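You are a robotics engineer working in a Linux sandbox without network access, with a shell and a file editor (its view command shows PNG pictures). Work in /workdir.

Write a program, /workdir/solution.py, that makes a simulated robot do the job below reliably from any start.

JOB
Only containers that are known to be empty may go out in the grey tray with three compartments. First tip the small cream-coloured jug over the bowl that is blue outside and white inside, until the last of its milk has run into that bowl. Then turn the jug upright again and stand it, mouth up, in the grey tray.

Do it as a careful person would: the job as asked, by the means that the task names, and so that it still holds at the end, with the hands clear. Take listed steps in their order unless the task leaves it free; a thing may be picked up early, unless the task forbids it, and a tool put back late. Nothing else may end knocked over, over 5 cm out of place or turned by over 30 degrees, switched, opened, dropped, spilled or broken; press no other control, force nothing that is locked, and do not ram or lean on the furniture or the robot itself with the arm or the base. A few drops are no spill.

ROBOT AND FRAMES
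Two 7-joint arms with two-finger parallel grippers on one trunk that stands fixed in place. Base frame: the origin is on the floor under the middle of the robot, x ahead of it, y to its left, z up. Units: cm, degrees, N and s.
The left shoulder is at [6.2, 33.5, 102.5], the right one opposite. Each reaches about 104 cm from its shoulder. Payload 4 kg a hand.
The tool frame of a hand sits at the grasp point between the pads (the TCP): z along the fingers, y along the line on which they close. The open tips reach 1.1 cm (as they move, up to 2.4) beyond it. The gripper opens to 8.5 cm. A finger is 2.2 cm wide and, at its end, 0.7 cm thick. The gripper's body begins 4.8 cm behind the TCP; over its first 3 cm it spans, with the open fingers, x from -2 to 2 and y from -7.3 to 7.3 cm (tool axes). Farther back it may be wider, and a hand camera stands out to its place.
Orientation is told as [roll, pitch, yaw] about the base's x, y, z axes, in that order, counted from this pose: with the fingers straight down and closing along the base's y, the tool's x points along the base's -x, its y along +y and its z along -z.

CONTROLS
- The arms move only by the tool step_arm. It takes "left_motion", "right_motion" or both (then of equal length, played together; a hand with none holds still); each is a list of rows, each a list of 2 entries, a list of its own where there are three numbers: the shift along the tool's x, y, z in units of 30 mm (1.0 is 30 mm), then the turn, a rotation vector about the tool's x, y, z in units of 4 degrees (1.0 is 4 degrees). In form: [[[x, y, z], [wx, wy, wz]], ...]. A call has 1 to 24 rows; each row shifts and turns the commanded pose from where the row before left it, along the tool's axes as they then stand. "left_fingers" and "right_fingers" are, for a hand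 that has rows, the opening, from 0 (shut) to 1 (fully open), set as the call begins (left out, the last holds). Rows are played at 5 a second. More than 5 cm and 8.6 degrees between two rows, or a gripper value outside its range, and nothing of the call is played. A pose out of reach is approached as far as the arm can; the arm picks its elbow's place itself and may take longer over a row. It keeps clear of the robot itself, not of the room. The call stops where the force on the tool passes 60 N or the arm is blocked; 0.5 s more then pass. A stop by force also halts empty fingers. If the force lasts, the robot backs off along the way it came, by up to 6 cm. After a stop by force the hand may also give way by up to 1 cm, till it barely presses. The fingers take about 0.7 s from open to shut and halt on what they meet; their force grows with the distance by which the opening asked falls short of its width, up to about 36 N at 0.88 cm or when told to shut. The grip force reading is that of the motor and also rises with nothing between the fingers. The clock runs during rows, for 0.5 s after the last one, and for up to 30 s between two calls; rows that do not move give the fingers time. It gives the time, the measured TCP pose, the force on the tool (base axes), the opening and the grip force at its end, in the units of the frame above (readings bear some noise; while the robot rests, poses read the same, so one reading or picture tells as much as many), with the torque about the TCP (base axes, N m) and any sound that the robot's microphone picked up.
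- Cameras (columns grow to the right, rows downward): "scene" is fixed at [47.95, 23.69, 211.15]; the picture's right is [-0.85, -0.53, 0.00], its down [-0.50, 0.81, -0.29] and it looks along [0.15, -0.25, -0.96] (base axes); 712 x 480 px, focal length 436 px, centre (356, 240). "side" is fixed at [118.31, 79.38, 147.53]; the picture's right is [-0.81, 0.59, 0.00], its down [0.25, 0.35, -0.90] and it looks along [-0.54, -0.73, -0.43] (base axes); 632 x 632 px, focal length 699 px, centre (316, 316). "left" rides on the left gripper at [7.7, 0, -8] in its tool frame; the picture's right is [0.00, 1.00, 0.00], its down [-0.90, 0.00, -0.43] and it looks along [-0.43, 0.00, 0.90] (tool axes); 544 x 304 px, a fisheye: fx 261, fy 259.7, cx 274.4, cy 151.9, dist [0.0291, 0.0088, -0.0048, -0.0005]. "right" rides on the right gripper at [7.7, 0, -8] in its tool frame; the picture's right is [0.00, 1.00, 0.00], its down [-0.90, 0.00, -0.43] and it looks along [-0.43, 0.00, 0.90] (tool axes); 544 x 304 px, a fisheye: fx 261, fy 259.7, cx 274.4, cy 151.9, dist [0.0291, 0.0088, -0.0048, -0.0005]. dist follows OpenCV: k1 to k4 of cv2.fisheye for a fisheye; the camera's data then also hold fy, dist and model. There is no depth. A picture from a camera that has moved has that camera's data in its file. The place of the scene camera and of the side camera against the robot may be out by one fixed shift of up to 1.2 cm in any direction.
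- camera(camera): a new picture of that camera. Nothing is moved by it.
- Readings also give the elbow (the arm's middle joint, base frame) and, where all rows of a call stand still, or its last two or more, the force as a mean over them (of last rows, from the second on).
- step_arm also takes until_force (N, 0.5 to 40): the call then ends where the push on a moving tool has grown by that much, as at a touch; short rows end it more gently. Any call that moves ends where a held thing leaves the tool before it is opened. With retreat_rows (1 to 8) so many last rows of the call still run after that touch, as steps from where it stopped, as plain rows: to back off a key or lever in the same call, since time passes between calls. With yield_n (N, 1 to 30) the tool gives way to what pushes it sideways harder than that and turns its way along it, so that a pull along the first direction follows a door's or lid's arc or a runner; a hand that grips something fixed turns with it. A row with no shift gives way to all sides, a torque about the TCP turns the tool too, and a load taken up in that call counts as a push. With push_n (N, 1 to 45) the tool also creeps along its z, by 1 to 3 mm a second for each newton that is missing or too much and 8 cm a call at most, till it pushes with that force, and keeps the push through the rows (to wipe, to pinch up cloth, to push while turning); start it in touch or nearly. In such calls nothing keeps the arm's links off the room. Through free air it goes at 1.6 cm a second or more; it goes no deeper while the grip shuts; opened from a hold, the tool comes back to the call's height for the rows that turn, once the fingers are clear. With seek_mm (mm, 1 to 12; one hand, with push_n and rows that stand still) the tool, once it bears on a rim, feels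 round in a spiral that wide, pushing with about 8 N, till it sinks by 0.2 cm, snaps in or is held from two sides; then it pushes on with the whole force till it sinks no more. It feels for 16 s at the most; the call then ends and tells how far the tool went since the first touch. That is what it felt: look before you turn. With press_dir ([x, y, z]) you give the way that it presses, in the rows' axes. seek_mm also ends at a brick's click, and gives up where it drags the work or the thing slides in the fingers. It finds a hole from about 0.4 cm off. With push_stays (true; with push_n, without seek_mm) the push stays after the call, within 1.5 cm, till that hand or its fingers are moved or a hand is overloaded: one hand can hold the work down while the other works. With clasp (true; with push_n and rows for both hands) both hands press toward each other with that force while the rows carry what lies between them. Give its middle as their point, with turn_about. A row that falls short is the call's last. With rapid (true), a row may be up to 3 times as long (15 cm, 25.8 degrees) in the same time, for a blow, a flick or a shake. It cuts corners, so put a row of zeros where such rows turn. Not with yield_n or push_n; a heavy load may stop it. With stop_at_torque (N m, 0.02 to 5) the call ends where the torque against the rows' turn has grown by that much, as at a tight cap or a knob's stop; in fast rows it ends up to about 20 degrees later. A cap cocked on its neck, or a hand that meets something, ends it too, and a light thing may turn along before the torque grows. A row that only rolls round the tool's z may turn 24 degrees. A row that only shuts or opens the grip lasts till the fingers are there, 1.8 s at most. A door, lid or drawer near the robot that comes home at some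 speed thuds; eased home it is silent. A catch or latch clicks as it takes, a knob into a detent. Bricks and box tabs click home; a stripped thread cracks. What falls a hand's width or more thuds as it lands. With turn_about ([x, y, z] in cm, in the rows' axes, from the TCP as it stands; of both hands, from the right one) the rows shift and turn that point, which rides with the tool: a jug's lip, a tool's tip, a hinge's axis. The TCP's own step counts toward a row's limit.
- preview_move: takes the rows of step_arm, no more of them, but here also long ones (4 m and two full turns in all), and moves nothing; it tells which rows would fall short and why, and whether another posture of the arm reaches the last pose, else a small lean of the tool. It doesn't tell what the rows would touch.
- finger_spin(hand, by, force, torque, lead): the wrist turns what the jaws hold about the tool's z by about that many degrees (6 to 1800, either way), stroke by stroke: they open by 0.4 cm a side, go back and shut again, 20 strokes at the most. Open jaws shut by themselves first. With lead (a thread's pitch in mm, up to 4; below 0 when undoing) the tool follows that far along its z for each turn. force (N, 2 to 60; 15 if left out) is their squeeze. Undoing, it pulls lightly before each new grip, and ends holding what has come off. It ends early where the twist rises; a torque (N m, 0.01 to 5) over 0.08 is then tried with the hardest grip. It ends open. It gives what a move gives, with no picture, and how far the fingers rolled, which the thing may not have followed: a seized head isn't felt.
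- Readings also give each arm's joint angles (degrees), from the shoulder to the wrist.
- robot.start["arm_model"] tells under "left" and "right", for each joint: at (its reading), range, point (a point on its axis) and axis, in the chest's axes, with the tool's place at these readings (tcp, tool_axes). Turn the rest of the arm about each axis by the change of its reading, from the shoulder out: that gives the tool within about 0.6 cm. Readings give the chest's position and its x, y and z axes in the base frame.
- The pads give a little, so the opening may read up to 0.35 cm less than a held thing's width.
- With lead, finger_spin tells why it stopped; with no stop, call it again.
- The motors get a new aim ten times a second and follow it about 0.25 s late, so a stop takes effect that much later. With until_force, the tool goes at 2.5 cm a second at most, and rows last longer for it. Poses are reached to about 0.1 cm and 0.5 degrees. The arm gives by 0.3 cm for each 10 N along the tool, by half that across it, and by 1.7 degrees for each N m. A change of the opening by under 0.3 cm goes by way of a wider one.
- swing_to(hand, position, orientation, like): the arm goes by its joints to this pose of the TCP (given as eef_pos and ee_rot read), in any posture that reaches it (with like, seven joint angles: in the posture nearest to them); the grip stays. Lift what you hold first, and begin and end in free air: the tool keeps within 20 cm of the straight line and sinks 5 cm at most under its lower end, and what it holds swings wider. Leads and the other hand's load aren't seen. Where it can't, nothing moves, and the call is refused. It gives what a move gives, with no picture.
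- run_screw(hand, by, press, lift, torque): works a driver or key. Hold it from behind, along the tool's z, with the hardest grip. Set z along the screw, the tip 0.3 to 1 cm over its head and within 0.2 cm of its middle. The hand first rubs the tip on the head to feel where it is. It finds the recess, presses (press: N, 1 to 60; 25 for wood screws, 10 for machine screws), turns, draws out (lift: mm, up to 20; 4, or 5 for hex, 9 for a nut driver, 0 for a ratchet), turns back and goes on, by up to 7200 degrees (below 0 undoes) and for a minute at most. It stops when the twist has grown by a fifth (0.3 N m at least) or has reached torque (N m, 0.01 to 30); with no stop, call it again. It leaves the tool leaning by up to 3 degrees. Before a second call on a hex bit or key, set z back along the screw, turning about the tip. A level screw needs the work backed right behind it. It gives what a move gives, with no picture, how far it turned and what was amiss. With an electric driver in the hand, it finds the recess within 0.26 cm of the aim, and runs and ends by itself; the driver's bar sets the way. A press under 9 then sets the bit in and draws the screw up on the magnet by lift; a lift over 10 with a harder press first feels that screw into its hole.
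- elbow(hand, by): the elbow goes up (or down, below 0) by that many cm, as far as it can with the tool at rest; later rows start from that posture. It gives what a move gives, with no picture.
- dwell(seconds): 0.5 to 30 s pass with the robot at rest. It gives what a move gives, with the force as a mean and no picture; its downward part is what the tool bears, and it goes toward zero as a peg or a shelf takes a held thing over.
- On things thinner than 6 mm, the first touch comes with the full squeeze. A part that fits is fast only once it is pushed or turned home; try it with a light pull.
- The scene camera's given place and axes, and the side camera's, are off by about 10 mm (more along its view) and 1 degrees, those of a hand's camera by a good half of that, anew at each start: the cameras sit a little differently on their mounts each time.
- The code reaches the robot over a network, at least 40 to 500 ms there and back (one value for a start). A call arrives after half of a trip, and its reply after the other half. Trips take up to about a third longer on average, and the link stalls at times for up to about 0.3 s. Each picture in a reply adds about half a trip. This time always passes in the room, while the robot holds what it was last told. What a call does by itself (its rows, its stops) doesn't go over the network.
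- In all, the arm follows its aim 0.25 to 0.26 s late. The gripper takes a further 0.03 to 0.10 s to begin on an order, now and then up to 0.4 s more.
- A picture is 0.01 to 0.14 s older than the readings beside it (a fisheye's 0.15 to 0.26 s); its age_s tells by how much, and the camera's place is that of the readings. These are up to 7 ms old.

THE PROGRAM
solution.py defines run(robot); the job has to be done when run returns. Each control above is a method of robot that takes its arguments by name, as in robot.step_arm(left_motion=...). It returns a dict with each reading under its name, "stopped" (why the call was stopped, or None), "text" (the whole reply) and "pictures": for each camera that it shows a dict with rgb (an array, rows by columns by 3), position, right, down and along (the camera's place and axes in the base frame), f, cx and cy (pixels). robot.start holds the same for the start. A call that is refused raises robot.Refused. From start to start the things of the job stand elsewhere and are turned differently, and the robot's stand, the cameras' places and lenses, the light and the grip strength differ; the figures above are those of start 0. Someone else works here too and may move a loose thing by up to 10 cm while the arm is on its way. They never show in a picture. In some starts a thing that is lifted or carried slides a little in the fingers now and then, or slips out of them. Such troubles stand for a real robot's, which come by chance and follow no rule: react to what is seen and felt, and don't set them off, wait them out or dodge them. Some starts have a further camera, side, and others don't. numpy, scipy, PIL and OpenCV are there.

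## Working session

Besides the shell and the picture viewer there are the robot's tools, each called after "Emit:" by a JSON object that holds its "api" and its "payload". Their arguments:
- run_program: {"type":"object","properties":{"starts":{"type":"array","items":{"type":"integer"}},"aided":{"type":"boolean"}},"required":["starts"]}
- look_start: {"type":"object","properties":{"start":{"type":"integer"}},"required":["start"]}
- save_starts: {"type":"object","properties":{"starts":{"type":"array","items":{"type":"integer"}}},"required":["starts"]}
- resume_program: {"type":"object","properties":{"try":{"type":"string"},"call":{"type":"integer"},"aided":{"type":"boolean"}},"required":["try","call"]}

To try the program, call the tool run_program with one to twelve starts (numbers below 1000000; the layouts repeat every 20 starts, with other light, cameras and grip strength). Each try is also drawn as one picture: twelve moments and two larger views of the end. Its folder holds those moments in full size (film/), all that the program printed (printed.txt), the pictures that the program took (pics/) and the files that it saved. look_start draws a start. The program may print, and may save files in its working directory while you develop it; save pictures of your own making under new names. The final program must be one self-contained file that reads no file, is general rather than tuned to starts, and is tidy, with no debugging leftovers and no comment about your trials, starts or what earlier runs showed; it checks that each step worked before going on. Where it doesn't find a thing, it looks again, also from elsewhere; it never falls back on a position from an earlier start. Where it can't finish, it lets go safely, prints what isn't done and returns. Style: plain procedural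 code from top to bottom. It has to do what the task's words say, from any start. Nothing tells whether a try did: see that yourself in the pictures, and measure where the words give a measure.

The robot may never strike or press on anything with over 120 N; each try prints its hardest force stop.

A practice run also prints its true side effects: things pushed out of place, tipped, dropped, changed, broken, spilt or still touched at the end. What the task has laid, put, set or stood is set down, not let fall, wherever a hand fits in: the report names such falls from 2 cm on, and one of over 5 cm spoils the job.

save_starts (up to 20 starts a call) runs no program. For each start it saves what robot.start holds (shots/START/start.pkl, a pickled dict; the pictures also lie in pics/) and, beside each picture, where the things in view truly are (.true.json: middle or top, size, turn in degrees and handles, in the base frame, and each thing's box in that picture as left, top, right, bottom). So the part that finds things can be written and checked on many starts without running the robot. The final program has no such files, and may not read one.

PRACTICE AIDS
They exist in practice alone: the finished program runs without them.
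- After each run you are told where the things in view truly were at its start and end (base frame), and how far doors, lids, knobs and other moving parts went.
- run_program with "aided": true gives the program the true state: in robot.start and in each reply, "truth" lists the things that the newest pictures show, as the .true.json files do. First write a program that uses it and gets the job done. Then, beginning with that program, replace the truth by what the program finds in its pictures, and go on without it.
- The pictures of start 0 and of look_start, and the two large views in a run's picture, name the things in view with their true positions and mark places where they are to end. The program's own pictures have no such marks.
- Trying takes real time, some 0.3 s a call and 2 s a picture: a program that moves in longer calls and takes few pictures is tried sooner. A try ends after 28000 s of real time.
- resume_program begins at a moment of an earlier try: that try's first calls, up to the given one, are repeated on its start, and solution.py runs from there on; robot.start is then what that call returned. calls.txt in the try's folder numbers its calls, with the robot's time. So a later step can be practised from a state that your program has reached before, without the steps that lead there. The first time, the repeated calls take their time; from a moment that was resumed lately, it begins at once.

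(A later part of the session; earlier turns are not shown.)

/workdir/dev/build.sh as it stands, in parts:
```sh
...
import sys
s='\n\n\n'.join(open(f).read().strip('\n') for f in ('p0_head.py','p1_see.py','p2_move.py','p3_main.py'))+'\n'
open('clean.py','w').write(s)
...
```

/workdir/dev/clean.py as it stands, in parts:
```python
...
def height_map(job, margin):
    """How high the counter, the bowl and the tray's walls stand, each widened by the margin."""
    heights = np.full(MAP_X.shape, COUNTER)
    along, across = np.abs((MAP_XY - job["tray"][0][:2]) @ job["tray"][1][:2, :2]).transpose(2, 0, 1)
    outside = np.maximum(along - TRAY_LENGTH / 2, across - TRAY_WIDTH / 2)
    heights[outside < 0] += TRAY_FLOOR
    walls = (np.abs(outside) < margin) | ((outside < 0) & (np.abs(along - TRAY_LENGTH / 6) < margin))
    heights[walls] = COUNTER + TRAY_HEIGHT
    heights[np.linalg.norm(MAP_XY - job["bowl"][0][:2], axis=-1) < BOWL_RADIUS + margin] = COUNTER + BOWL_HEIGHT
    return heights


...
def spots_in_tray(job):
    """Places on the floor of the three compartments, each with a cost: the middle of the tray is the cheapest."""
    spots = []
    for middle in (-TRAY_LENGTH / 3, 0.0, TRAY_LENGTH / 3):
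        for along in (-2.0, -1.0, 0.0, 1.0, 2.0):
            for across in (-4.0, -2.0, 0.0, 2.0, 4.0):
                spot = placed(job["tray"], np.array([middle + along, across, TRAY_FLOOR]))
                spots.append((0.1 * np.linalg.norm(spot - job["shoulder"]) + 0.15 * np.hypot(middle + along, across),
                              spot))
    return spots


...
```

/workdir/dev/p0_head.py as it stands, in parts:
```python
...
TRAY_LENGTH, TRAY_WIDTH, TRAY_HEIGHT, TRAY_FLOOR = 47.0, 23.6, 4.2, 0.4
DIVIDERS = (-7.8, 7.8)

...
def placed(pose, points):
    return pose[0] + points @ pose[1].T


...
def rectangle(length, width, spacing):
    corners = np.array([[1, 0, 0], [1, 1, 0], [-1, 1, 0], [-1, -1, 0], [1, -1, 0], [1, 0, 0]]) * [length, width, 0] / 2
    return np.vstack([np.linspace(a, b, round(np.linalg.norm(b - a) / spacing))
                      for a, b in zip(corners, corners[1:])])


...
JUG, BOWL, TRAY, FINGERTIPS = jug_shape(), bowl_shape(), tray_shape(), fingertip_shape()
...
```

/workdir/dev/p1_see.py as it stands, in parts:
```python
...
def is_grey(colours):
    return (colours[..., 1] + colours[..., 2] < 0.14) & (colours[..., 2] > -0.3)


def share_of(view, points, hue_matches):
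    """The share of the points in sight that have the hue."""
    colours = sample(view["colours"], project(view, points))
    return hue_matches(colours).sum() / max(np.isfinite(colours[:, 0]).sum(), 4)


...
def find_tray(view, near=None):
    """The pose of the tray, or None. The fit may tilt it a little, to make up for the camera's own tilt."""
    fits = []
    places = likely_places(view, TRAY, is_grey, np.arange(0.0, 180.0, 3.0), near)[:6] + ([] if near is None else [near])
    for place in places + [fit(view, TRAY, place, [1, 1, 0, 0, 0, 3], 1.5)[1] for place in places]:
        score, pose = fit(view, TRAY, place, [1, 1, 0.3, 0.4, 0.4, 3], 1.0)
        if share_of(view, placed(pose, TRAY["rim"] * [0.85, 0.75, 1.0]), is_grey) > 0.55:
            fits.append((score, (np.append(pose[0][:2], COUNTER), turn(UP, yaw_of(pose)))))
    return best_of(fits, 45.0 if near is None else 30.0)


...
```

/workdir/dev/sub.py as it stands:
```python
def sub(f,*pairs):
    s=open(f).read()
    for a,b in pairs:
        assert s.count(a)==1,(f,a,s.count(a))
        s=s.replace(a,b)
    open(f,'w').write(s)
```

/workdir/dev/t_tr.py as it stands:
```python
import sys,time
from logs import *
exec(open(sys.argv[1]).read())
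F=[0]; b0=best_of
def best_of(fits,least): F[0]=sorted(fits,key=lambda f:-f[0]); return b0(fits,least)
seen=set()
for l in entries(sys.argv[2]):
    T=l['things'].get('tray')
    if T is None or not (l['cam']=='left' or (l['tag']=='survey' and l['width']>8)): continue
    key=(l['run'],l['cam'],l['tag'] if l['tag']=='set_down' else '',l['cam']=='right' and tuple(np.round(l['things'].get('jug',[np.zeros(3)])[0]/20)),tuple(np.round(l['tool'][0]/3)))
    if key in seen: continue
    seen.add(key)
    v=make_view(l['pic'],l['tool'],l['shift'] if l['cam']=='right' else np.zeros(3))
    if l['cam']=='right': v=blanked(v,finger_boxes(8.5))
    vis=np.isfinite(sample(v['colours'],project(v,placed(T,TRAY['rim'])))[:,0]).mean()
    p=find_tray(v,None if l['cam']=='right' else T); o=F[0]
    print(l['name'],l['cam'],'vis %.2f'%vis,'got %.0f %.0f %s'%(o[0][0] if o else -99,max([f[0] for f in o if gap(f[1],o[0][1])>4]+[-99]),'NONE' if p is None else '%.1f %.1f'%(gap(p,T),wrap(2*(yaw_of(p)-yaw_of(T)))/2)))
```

```bash
cd /workdir/dev; python - <<'E'
from sub import sub
sub('p0_head.py',
 ('DIVIDERS = (-7.8, 7.8)','DIVIDERS, COMPARTMENTS = (-7.8, 7.8), (-15.6, 0.0, 15.6)'))
sub('p2_move.py',
 ('for middle in (-TRAY_LENGTH / 3, 0.0, TRAY_LENGTH / 3):','for middle in COMPARTMENTS:'),
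 ('np.abs(along - TRAY_LENGTH / 6)','np.abs(along - DIVIDERS[1])'))
sub('p1_see.py',
 ('''    return (colours[..., 1] + colours[..., 2] < 0.14) & (colours[..., 2] > -0.3)''','''    return (colours[..., 0] < 5.35) & (colours[..., 1] + colours[..., 2] < 0.14) & (colours[..., 2] > -0.3)'''),
 ('''        if share_of(view, placed(pose, TRAY["rim"] * [0.85, 0.75, 1.0]), is_grey) > 0.55:
''','''        openings = [placed(pose, rectangle(10.0, 16.0, 1.5) + [x, 0.0, TRAY_HEIGHT]) for x in COMPARTMENTS]
        if all(share_of(view, opening, is_grey) > 0.33 for opening in openings):
'''))
E
bash build.sh shadow.py
(timeout 560 python t_tr.py clean.py 011,012,013 > /tmp/o.txt & timeout 560 python t_tr.py clean.py 014,015 > /tmp/c.txt; wait); cat /tmp/c.txt >> /tmp/o.txt; wc -l /tmp/o.txt; awk '$8=="NONE" || $8>1.8 || $6<55 || $6-$7<20' /tmp/o.txt
```

```text
undefined: [] unused: []
long lines: [] lines 997
158 /tmp/o.txt
012s24/21set_down left vis 1.00 got 40 31 0.9 0.1
012s32/15set_down left vis 1.00 got 47 22 0.7 -0.4
012s39/19set_down left vis 1.00 got 47 35 0.9 -0.1
013s46/20set_down left vis 1.00 got 58 48 0.6 0.2
014s51/19set_down left vis 1.00 got 43 30 0.5 0.3
014s54/19set_down left vis 1.00 got 52 31 0.4 -0.1
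014s57/3survey right vis 0.29 got -99 -99 NONE
014s57/10survey right vis 0.29 got -99 -99 NONE
014s57/24set_down left vis 1.00 got 54 36 0.6 -0.3
014s57/29survey right vis 0.29 got -99 -99 NONE
014s58/30survey right vis 0.29 got -9 -11 NONE
014s65/2survey right vis 1.00 got 89 77 0.1 -0.1
014s65/25set_down left vis 1.00 got 61 43 0.8 -0.4
015s100/3survey right vis 0.29 got -7 -99 NONE
015s108/15survey right vis 0.27 got -99 -99 NONE
015s109/12set_down left vis 1.00 got 43 33 0.4 -0.2
```

```bash
cd /workdir/dev; ls; cat build.sh; wc -l p*.py shadow.py scen1.py; ls /workdir/runs | tail -5
```

```text
base.py
brief.sh
build.sh
clean.py
common.py
core.py
exp2.py
exp3.py
exp4.py
exp5.py
fitshape.py
fitshape2.py
hand.py
inhand.py
lint.py
logs.py
mont.py
old_clean.py
p0_head.py
p0_neck.py
p1_see.py
p2_move.py
p2_neck.py
p3_main.py
prof.py
scen1.py
shadow.py
shape.pkl
shape2.pkl
stub_see.py
sub.py
t_bowl.py
t_cal.py
t_col.py
t_end.py
t_find.py
t_held.py
t_hue.py
t_in.py
t_jug.py
t_lay.py
t_left.py
t_mid.py
t_near.py
t_plan.py
t_plan4.py
t_plan5.py
t_pour.py
t_pre.py
t_rand.py
t_rank.py
t_see.py
t_tr.py
t_tray.py
t_yaw.py
#!/bin/bash
cd /workdir/dev
python - "$@" <<'PY'
import sys
s='\n\n\n'.join(open(f).read().strip('\n') for f in ('p0_head.py','p1_see.py','p2_move.py','p3_main.py'))+'\n'
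open('clean.py','w').write(s)
open('../solution.py','w').write(s+''.join(open(f).read() for f in sys.argv[1:]))
PY
python lint.py clean.py
  231 p0_head.py
  130 p0_neck.py
  217 p1_see.py
  266 p2_move.py
  304 p2_neck.py
  283 p3_main.py
   13 prof.py
   88 shadow.py
   21 scen1.py
 1553 total
015_start110
015_start113
015_start115
015_start116
015_start117
```

```bash
cd /workdir/dev; cat p0_head.py p1_see.py
```

```text
"""Empty the milk jug into the blue and white bowl, then stand it in the grey tray.

The right hand takes the jug from the side, with one finger through the handle and the other under the spout,
so that a roll of the wrist pours. Things are found by fitting their outlines in the pictures of that hand's camera.
Lengths are in cm and angles in degrees, in the base frame unless a name says otherwise.
A pose is a pair (position, axes). A thing's frame is under the middle of its foot; the jug's x points to its handle.
"""
import cv2
import numpy as np
from scipy import ndimage
from scipy.interpolate import CubicSpline
from scipy.spatial import KDTree
from scipy.spatial.transform import Rotation, Slerp

UP = np.array([0.0, 0.0, 1.0])
FINGERS_DOWN = np.diag([-1.0, 1.0, -1.0])
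STILL = [[0.0, 0.0, 0.0], [0.0, 0.0, 0.0]]

# The counter and the things of the job. Walls and the handle are given as (radius, height).
COUNTER, COUNTER_FRONT, FREE_X = 91.0, 62.0, (73.0, 89.0)
JUG_WALL = [(2.75, 0.15), (3.03, 1.0), (3.54, 2.5), (3.74, 4.0), (3.46, 5.5), (3.17, 7.0), (3.06, 8.3), (3.12, 9.6)]
JUG_HANDLE = [(3.11, 7.77), (4.8, 8.78), (6.66, 7.89), (7.19, 6.49), (6.25, 4.4), (4.84, 3.1), (3.56, 2.3)]
JUG_HEIGHT, JUG_NECK = 10.03, 8.6
SPOUT_TIP = np.array([-3.9, 0.0, JUG_HEIGHT])
LOOP_RADIUS, LOOP_HEIGHT = 4.0, 6.2
BOWL_WALL = [(3.4, 0.05), (4.02, 0.8), (4.75, 1.6), (6.03, 3.0), (7.07, 5.0), (7.45, 6.6)]
BOWL_RADIUS, BOWL_HEIGHT = 7.45, 6.8
TRAY_LENGTH, TRAY_WIDTH, TRAY_HEIGHT, TRAY_FLOOR = 47.0, 23.6, 4.2, 0.4
DIVIDERS, COMPARTMENTS = (-7.8, 7.8), (-15.6, 0.0, 15.6)

# The arm: the wrist lies this far behind the TCP and works within this span from the shoulder.
HAND_LENGTH = 31.0
WRIST_SPAN = (31.0, 71.3)

# The way of working. Nothing runs out of the jug up to DRY_TILT, and all of it does from EMPTY_TILT on.
VANTAGES = [((47.0, -14.0, 121.0), 0.0), ((50.0, -30.0, 116.0), -25.0), ((50.0, 0.0, 116.0), 25.0),
            ((50.0, -30.0, 116.0), 15.0), ((58.0, -10.0, 128.0), -15.0)]
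STAND_OFF, AWKWARD = 7.0, 40.0
CARRY_LEVEL = COUNTER + 11.0
DRY_TILT, EMPTY_TILT, POUR_TILT = 55.0, 120.0, 132.0

# A map of the counter, seen from above, and the part of it that the arm can work on.
CELL = 0.5
MAP_X, MAP_Y = np.meshgrid(np.arange(45.0, 125.0, CELL), np.arange(-85.0, 75.0, CELL), indexing="ij")
MAP_XY = np.stack([MAP_X, MAP_Y], axis=-1)
WORK_AREA = (MAP_X >= COUNTER_FRONT) & (np.hypot(MAP_X, MAP_Y) < 112.0)


# ---------------------------------------------------------------- geometry

def wrap(angle):
    return (angle + 180.0) % 360.0 - 180.0


def unit(vectors):
    return vectors / np.maximum(np.linalg.norm(vectors, axis=-1, keepdims=True), 1e-9)


def heading(angle):
    """The level unit vector (or vectors) at this azimuth."""
    angle = np.radians(angle)
    return np.stack([np.cos(angle), np.sin(angle), np.zeros_like(angle)], axis=-1)


def azimuth_of(vector):
    return np.degrees(np.arctan2(vector[..., 1], vector[..., 0]))


def angle_between(a, b):
    return np.degrees(np.arctan2(np.linalg.norm(np.cross(a, b)), a @ b))


def turn(axis, angle):
    return Rotation.from_rotvec(np.radians(angle) * unit(axis)).as_matrix()


def hand_axes(azimuth, dip):
    """Tool axes with the fingers along this azimuth, dipped below level, and the camera on top."""
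    z = heading(azimuth) * np.cos(np.radians(dip)) - UP * np.sin(np.radians(dip))
    y = heading(azimuth - 90.0)
    return np.stack([np.cross(y, z), y, z], axis=1)


def placed(pose, points):
    return pose[0] + points @ pose[1].T


def compose(outer, inner):
    return placed(outer, inner[0]), outer[1] @ inner[1]


def inverse(pose):
    return -pose[1].T @ pose[0], pose[1].T


def shifted(pose, shift):
    return pose[0] + shift, pose[1]


def backed_off(pose, distance):
    return shifted(pose, -distance * pose[1][:, 2])


def turned(pose, angle):
    """The pose turned about the vertical through its own position."""
    return pose[0], turn(UP, angle) @ pose[1]


def nudged(pose, step, pivot):
    """The pose after a step (shift and rotation vector) along its own axes, turning about a point of its own."""
    axes = Rotation.from_rotvec(step[3:], degrees=True).as_matrix()
    return compose(pose, (step[:3] + pivot - axes @ pivot, axes))


def yaw_of(pose):
    return azimuth_of(pose[1][:, 0])


def tilt_of(pose):
    return angle_between(pose[1][:, 2], UP)


def gap(a, b):
    """The level distance between two poses."""
    return np.linalg.norm((a[0] - b[0])[:2])


def twist_between(a, b):
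    return np.degrees(Rotation.from_matrix(a[1].T @ b[1]).magnitude())


# ---------------------------------------------------------------- shapes

def spline(knots, count):
    way = np.concatenate([[0.0], np.cumsum(np.linalg.norm(np.diff(knots, axis=0), axis=1))])
    return CubicSpline(way, knots)(np.linspace(0.0, way[-1], count))


def circle(radius, count):
    return radius * heading(np.linspace(0.0, 360.0, count + 1))


def rectangle(length, width, spacing):
    corners = np.array([[1, 0, 0], [1, 1, 0], [-1, 1, 0], [-1, -1, 0], [1, -1, 0], [1, 0, 0]]) * [length, width, 0] / 2
    return np.vstack([np.linspace(a, b, round(np.linalg.norm(b - a) / spacing))
                      for a, b in zip(corners, corners[1:])])


def loft(line, profile, normal=UP):
    """A grid of points: the profile (outward, along the normal) swept along a line that is square to the normal."""
    outward = unit(np.cross(np.gradient(line, axis=0), normal))
    return line[:, None] + outward[:, None] * profile[:, :1] + normal * profile[:, 1:]


def vessel(wall, height, lip):
    """The outside of a round vessel with a rounded lip."""
    radius = wall[-1][0] + 0.03
    top = (radius - lip, height - lip) + circle(lip, 12)[:7, :2]
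    profile = np.vstack([(wall[0][0] - 0.2, 0.0), spline(wall, 24), top, (radius - 2.0 * lip, height - 0.6)])
    return circle(1.0, 72)[:, None] * profile[:, :1] + UP * profile[:, 1:]


def skin(grid):
    """A grid of points with the surface's normal beside each."""
    return np.concatenate([grid, unit(np.cross(np.gradient(grid, axis=0), np.gradient(grid, axis=1)))], axis=-1)


def jug_shape():
    body = vessel(JUG_WALL, JUG_HEIGHT, 0.17)
    spout = np.exp(-(wrap(azimuth_of(body) - 180.0) / 17.6) ** 2) * np.clip((body[..., 2] - 8.0) / 2.0, 0.0, 1.0)
    body += 0.76 * spout[..., None] * unit(body * [1.0, 1.0, 0.0])
    line = np.insert(spline(JUG_HANDLE, 44), 1, 0.0, axis=1)
    handle = loft(line, circle(1.0, 12)[:, :2] * [0.44, 0.67], np.array([0.0, -1.0, 0.0]))
    return {"skins": [skin(body), skin(handle)], "wall": JUG_WALL, "rim": circle(3.0, 24)[1:] + JUG_HEIGHT * UP,
            "core": KDTree(np.vstack([line + [0.0, y, 0.0] for y in (-0.2, 0.0, 0.2)]))}


def bowl_shape():
    return {"skins": [skin(vessel(BOWL_WALL, BOWL_HEIGHT, 0.08))], "wall": BOWL_WALL,
            "rim": circle(BOWL_RADIUS - 0.1, 48)[1:] + BOWL_HEIGHT * UP}


def tray_shape():
    edge = rectangle(TRAY_LENGTH - 0.2, TRAY_WIDTH - 0.2, 1.2)
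    profile = np.array([(-0.1, 0.0), (0.0, 0.0)] + [(0.1, z) for z in np.linspace(0.1, TRAY_HEIGHT - 0.1, 4)]
                       + [(0.0, TRAY_HEIGHT), (-0.1, TRAY_HEIGHT)])
    ridge = circle(0.15, 6)[:4, :2] + [0.0, TRAY_HEIGHT - 0.15]
    dividers = [loft(np.linspace([x, -11.0, 0.0], [x, 11.0, 0.0], 20), ridge) for x in DIVIDERS]
    return {"skins": [skin(grid) for grid in [loft(edge, profile)] + dividers], "wall": [(0.0, 0.0)],
            "rim": edge[1::2] + TRAY_HEIGHT * UP}


def fingertip_shape():
    """The ends of the open fingers, in the tool frame."""
    profile = np.array([(0.05, z) for z in np.linspace(0.0, 0.97, 8)] + [(0.0, 1.02), (-0.1, 1.02)])
    tip = loft(rectangle(1.88, 0.76, 0.09), profile) + [-0.03, 4.63, 0.0]
    return {"skins": [skin(tip), skin(tip[::-1] * [1, -1, 1])], "wall": [(0.0, 0.0)]}


def box_points(low, high):
    """Points on the faces of a box, close enough together that no wall on the map slips between them."""
    axes = [np.linspace(a, b, int(np.ceil((b - a) / 1.4)) + 1) for a, b in zip(low, high)]
    points = np.stack(np.meshgrid(*axes), axis=-1).reshape(-1, 3)
    return points[(np.isclose(points, low) | np.isclose(points, high)).any(axis=1)]


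def finger_boxes(opening):
    """The pads and the links of both fingers, in the tool frame."""
    tip = np.sqrt(5.7 ** 2 - (opening / 2 - 0.55) ** 2) - 3.2
    boxes = [box_points([-1.1, opening / 2, -2.8], [1.1, opening / 2 + 0.9, tip]),
             box_points([-1.8, opening / 2, -5.0], [1.8, opening / 2 + 3.2, -2.8]),
             box_points([-1.8, 3.0, -9.5], [1.8, 5.0 + 0.28 * opening, -5.0])]
    return boxes + [box * [1, -1, 1] for box in boxes]


def hand_points(opening):
    """The outside of the hand in the tool frame: fingers, body, cameras and wrist."""
    return np.vstack(finger_boxes(opening)
                     + [circle(3.9 if z > -28.0 else 5.0, 16) + z * UP for z in np.arange(-32.0, -8.0, 1.5)]
                     + [box_points([-5.6, -1.8, -12.5], [-3.8, 1.8, -8.6]),
                        box_points([6.0, -1.8, -11.6], [9.8, 1.8, -7.6]),
                        box_points([3.5, -4.8, -16.6], [7.4, 4.8, -14.2])])


JUG, BOWL, TRAY, FINGERTIPS = jug_shape(), bowl_shape(), tray_shape(), fingertip_shape()
JUG_BODY = dict(JUG, skins=JUG["skins"][:1])
JUG_TOP = dict(JUG, skins=[JUG["skins"][0][:, 17:], JUG["skins"][1][:20]])
JUG_POINTS = np.vstack([grid[::4, ::3, :3].reshape(-1, 3) for grid in JUG["skins"]])
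OPEN_HAND, SHUT_HAND = hand_points(8.5), hand_points(7.0)


# ---------------------------------------------------------------- seeing

def project(view, points):
    """Pixels of the points in a fisheye picture."""
    x, y, z = np.moveaxis((points - view["position"]) @ view["axes"], -1, 0)
    radius = np.maximum(np.hypot(x, y), 1e-9)
    angle = np.arctan2(radius, z)
    scale = angle * np.polyval(np.append(view["dist"][::-1], 1.0), np.minimum(angle, 1.5) ** 2) / radius
    return np.stack([view["cx"] + view["f"] * scale * x, view["cy"] + view["fy"] * scale * y], axis=-1)


def sample(image, pixels):
    """The image's values at a list or a grid of pixels; NaN outside of it."""
    grid = (pixels - 0.5).astype(np.float32).reshape(len(pixels), -1, 2)
    values = cv2.remap(image, grid, None, cv2.INTER_LINEAR, borderValue=(np.nan,) * 4)
    return values.reshape(pixels.shape[:-1] + image.shape[2:])


def make_view(picture, tool, camera_shift):
    """A picture with its lightness and two hues (toward red, toward yellow) and the camera's corrected place."""
    smooth = cv2.GaussianBlur(picture["rgb"].astype(np.float32), (0, 0), 0.8)
    red, green, blue = np.log(smooth + 12.0).transpose(2, 0, 1)
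    return dict(picture, tool=tool, position=picture["position"] + tool[1] @ camera_shift,
                axes=np.array([picture["right"], picture["down"], picture["along"]]).T,
                colours=np.dstack([(red + green + blue) / 3.0, red - green, green - blue]))


def blanked(view, blocks):
    """The view without what lies behind these convex clouds of points, given in the tool frame."""
    mask = np.zeros(view["colours"].shape[:2], np.uint8)
    for block in blocks:
        cv2.fillConvexPoly(mask, cv2.convexHull(project(view, placed(view["tool"], block)).astype(np.int32)), 1)
    mask = cv2.dilate(mask, np.ones((9, 9), np.uint8))
    return dict(view, colours=np.where(mask[..., None] > 0, np.float32(np.nan), view["colours"]))


def contrast(difference):
    """How strong an edge a difference of colours makes, from 0 toward 1."""
    size = np.linalg.norm(difference * np.array([1.0, 4.0, 2.5], np.float32), axis=-1)
    return size / (size + 0.2)


def outline(shape, eye):
    """Points and normals, in the shape's frame, where its surface turns away from the eye and is not hidden."""
    found = []
    for grid in shape["skins"] + [grid.transpose(1, 0, 2) for grid in shape["skins"]]:
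        facing = ((grid[..., :3] - eye) * grid[..., 3:]).sum(axis=-1)
        i, j = np.nonzero(facing[:-1] * facing[1:] < 0)
        share = (facing[i, j] / (facing[i, j] - facing[i + 1, j]))[:, None]
        found.append(grid[i, j] * (1.0 - share) + grid[i + 1, j] * share)
    points, normals = np.hsplit(np.vstack(found), 2)
    rays = points[:, None] + unit(eye - points)[:, None] * np.arange(0.0, 12.0, 0.6)[:, None]
    radii, heights = np.transpose(shape["wall"])
    hidden = np.hypot(rays[..., 0], rays[..., 1]) < np.interp(rays[..., 2], heights, radii, left=0.0, right=0.0) - 0.3
    if "core" in shape:
        hidden |= np.isfinite(shape["core"].query(rays, distance_upper_bound=0.32)[0])
    return points[~hidden.any(axis=1)], normals[~hidden.any(axis=1)]


def edges_near(view, shape, pose, reach):
    """For each outline point in sight: the point, its pixel and direction, and how far off and strong the edge is."""
    points, normals = outline(shape, placed(inverse(pose), view["position"]))
    pixels = project(view, placed(pose, points))
    across = unit(project(view, placed(pose, points + 0.01 * normals)) - pixels)
    steps = np.arange(-np.ceil(reach) - 1.0, np.ceil(reach) + 1.1, 0.5)
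    colours = sample(view["colours"], pixels[:, None] + across[:, None] * steps[:, None])
    strengths, steps = contrast(colours[:, 4:] - colours[:, :-4]), steps[2:-2]
    seen = np.isfinite(strengths).all(axis=1)
    strengths = strengths[seen]
    peaks = strengths >= ndimage.maximum_filter1d(strengths, 5, axis=1)
    best = (peaks * strengths * (1.0 - 0.4 * (steps / reach) ** 2)).argmax(axis=1)
    return points[seen], pixels[seen], across[seen], steps[best], strengths[np.arange(len(best)), best]


def evidence(view, shape, pose, slack=2.0):
    """Each outline point in sight counts for the pose if an edge lies within slack pixels of it, else against it."""
    offsets, strengths = edges_near(view, shape, pose, 2.5 * slack)[3:]
    return (np.exp(-(offsets / slack) ** 2) * np.clip(4.0 * strengths - 0.8, 0.0, 1.0) - 0.35).sum()


def pixels_per_cm(view, position):
    return view["f"] / np.linalg.norm(position - view["position"])


def fit(view, shape, pose, freedom, doubt):
    """Draw the outline onto the edges that lie within doubt cm. Freedom: the likely step along and about each axis."""
    pivot, freedom = shape["skins"][0][..., :3].mean(axis=(0, 1)), np.array(freedom, float)
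    for reach in np.geomspace(np.clip(doubt * pixels_per_cm(view, placed(pose, pivot)), 3.0, 30.0), 3.0, 7):
        points, pixels, across, offsets, strengths = edges_near(view, shape, pose, reach)
        slopes = np.stack([((project(view, placed(nudged(pose, 0.01 * step, pivot), points)) - pixels) * across).sum(1)
                           for step in np.diag(freedom)], axis=1) / 0.01
        step = np.zeros(6)
        for scale in (1.0, 0.4, 0.2):
            weights = strengths ** 2 / (reach * (1.0 + ((offsets - slopes @ step) / (scale * reach)) ** 2) ** 2)
            step = np.linalg.solve(slopes.T * weights @ slopes + np.eye(6), slopes.T * weights @ offsets)
        pose = nudged(pose, step * freedom, pivot)
    return evidence(view, shape, pose), pose


def likely_places(view, shape, hue_matches, yaws, near):
    """The poses on the map where the shape's rim best lies on edges and encloses the right hue."""
    rim = shape["rim"]
    fine = ndimage.zoom(np.dstack([MAP_X, MAP_Y, np.full(MAP_X.shape, COUNTER + rim[0, 2])]), (2, 2, 1), order=1)
    plane = cv2.resize(sample(view["colours"], project(view, fine)), MAP_X.shape[::-1], interpolation=cv2.INTER_AREA)
    along_x, along_y = np.gradient(plane, axis=(0, 1))
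    strengths = [contrast(2.0 * (x * along_x + y * along_y)) for x, y, _ in heading(np.arange(0.0, 180.0, 15.0))]
    layers = np.nan_to_num(np.array(strengths), nan=0.3)
    hues = np.where(np.isnan(plane[..., 0]), 0.5, hue_matches(plane)).astype(np.float32)
    scores = []
    for yaw in yaws:
        points = rim @ turn(UP, yaw).T
        bins = np.rint((azimuth_of(np.gradient(points, axis=0)) + 90.0) / 15.0).astype(int) % 12
        edge = sum(looked_up(layers[k], point) for k, point in zip(bins, points)) / len(points)
        hue = sum(looked_up(hues, share * point) for point in points[::2] for share in (0.4, 0.8)) / len(points)
        scores.append(edge * (0.3 + hue))
    best, which = np.max(scores, axis=0), np.argmax(scores, axis=0)
    best[~WORK_AREA | (np.isnan(plane[..., 0]) & (near is None))] = 0.0
    if near is not None:
        best[np.linalg.norm(MAP_XY - near[0][:2], axis=-1) > 13.0] = 0.0
    peaks = np.argwhere((best == ndimage.maximum_filter(best, 5)) & (best > 0.0))
    peaks = sorted(peaks, key=lambda peak: -best[tuple(peak)])
    return [(np.append(MAP_XY[i, j], COUNTER), turn(UP, yaws[which[i, j]])) for i, j in peaks]


def looked_up(layer, offset):
    """For each cell of the map, the layer's value at this offset from it."""
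    return np.roll(layer, np.rint(-offset[:2] / CELL).astype(int), axis=(0, 1))


def is_cream(colours):
    return (colours[..., 1] < 0.22) & (colours[..., 2] > -0.05) & (colours[..., 2] < 0.5)


def is_white(colours):
    return (colours[..., 0] > 4.0) & (colours[..., 1] + colours[..., 2] < 0.26) & ~is_blue(colours)


def is_blue(colours):
    return colours[..., 2] < -0.14


def is_grey(colours):
    return (colours[..., 0] < 5.35) & (colours[..., 1] + colours[..., 2] < 0.14) & (colours[..., 2] > -0.3)


def share_of(view, points, hue_matches):
    """The share of the points in sight that have the hue."""
    colours = sample(view["colours"], project(view, points))
    return hue_matches(colours).sum() / max(np.isfinite(colours[:, 0]).sum(), 4)


def best_of(fits, least):
    """Of the (evidence, pose) given, the best pose; None if its evidence is less than this."""
    score, pose = max(fits, key=lambda found: found[0], default=(0.0, None))
    return pose if score >= least else None


def find_jug(view, near=None):
    """The pose of the jug where it stands upright, or None. Given its last pose, it is sought near that."""
    fits = [] if near is None else [fit(view, JUG, near, [1, 1, 0, 0, 0, 10], 0.6)]
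    places = likely_places(view, JUG, is_cream, [0.0], near)[:60 if near is None else 10]
    bodies = [fit(view, JUG_BODY, place, [1, 1, 0, 0, 0, 0], 0.8) for place in places
              if share_of(view, placed(place, JUG_POINTS), is_cream) > 0.5]
    yaws = np.arange(0.0, 360.0, 6.0)
    for _, place in sorted(bodies, key=lambda found: -found[0])[:3 if near is None else 2]:
        slack = max(0.25 * pixels_per_cm(view, place[0]), 2.0)
        scores = np.array([evidence(view, JUG, turned(place, yaw), slack) for yaw in yaws])
        scores[scores < ndimage.maximum_filter1d(scores, 5, mode="wrap")] = -np.inf
        fits += [fit(view, JUG, turned(place, yaw), [1, 1, 0, 0, 0, 10], 0.6) for yaw in yaws[scores.argsort()[-3:]]]
    return best_of(fits, 70.0 if near is None else 50.0)


def find_bowl(view, near=None):
    """The pose of the bowl, or None. Unless it is sought near its last place, its blue outside must show."""
    fits = []
    for place in likely_places(view, BOWL, is_white, [0.0], near)[:20 if near is None else 4]:
        score, pose = fit(view, BOWL, place, [1, 1, 0, 0, 0, 0], 1.0)
        side = heading(azimuth_of(view["position"] - pose[0]) + np.linspace(-40.0, 40.0, 9))
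        white = share_of(view, placed(pose, BOWL["rim"] * [0.8, 0.8, 1.0]), is_white)
        blue = max(share_of(view, pose[0] + 7.2 * side + z * UP, is_blue) for z in np.arange(4.5, 7.1, 0.5))
        if white > 0.6 and (near is not None or blue > 0.4):
            fits.append((score, pose))
    return best_of(fits, 20.0 if near is None else 7.0)


def find_tray(view, near=None):
    """The pose of the tray, or None. The fit may tilt it a little, to make up for the camera's own tilt."""
    fits = []
    places = likely_places(view, TRAY, is_grey, np.arange(0.0, 180.0, 3.0), near)[:6] + ([] if near is None else [near])
    for place in places + [fit(view, TRAY, place, [1, 1, 0, 0, 0, 3], 1.5)[1] for place in places]:
        score, pose = fit(view, TRAY, place, [1, 1, 0.3, 0.4, 0.4, 3], 1.0)
        openings = [placed(pose, rectangle(10.0, 16.0, 1.5) + [x, 0.0, TRAY_HEIGHT]) for x in COMPARTMENTS]
        if all(share_of(view, opening, is_grey) > 0.33 for opening in openings):
            fits.append((score, (np.append(pose[0][:2], COUNTER), turn(UP, yaw_of(pose)))))
    return best_of(fits, 45.0 if near is None else 30.0)


def find_held_jug(view, held):
    """The pose of the jug between the fingers, in the tool frame, sought about the one given; or None."""
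    starts = [nudged(held, np.array([0.0, 0.0, -slide, pitch, 0.0, 0.0]), LOOP_HEIGHT * UP)
              for slide in (0.0, 0.8) for pitch in (0.0, 10.0, -10.0, 20.0, -20.0)]
    fits = [fit(view, JUG_TOP, compose(view["tool"], start), [0.3, 0.4, 0.4, 6, 4, 6], 0.9) for start in starts]
    pose = best_of(fits, 25.0)
    return None if pose is None else compose(inverse(view["tool"]), pose)


def find_camera_shift(view):
    """How far the camera sits from its stated place, in the tool frame, as the open fingertips show; or None."""
    steps = np.linspace(-1.5, 1.5, 6)
    starts = [shifted(view["tool"], view["tool"][1] @ [x, y, z]) for x in steps for y in steps for z in (-0.8, 0.8)]
    pose = best_of([fit(view, FINGERTIPS, start, [0.5, 0.5, 0.5, 0, 0, 0], 0.7) for start in starts], 10.0)
    return None if pose is None else view["tool"][1].T @ (view["tool"][0] - pose[0])


FINDERS = {"jug": find_jug, "bowl": find_bowl, "tray": find_tray}
```

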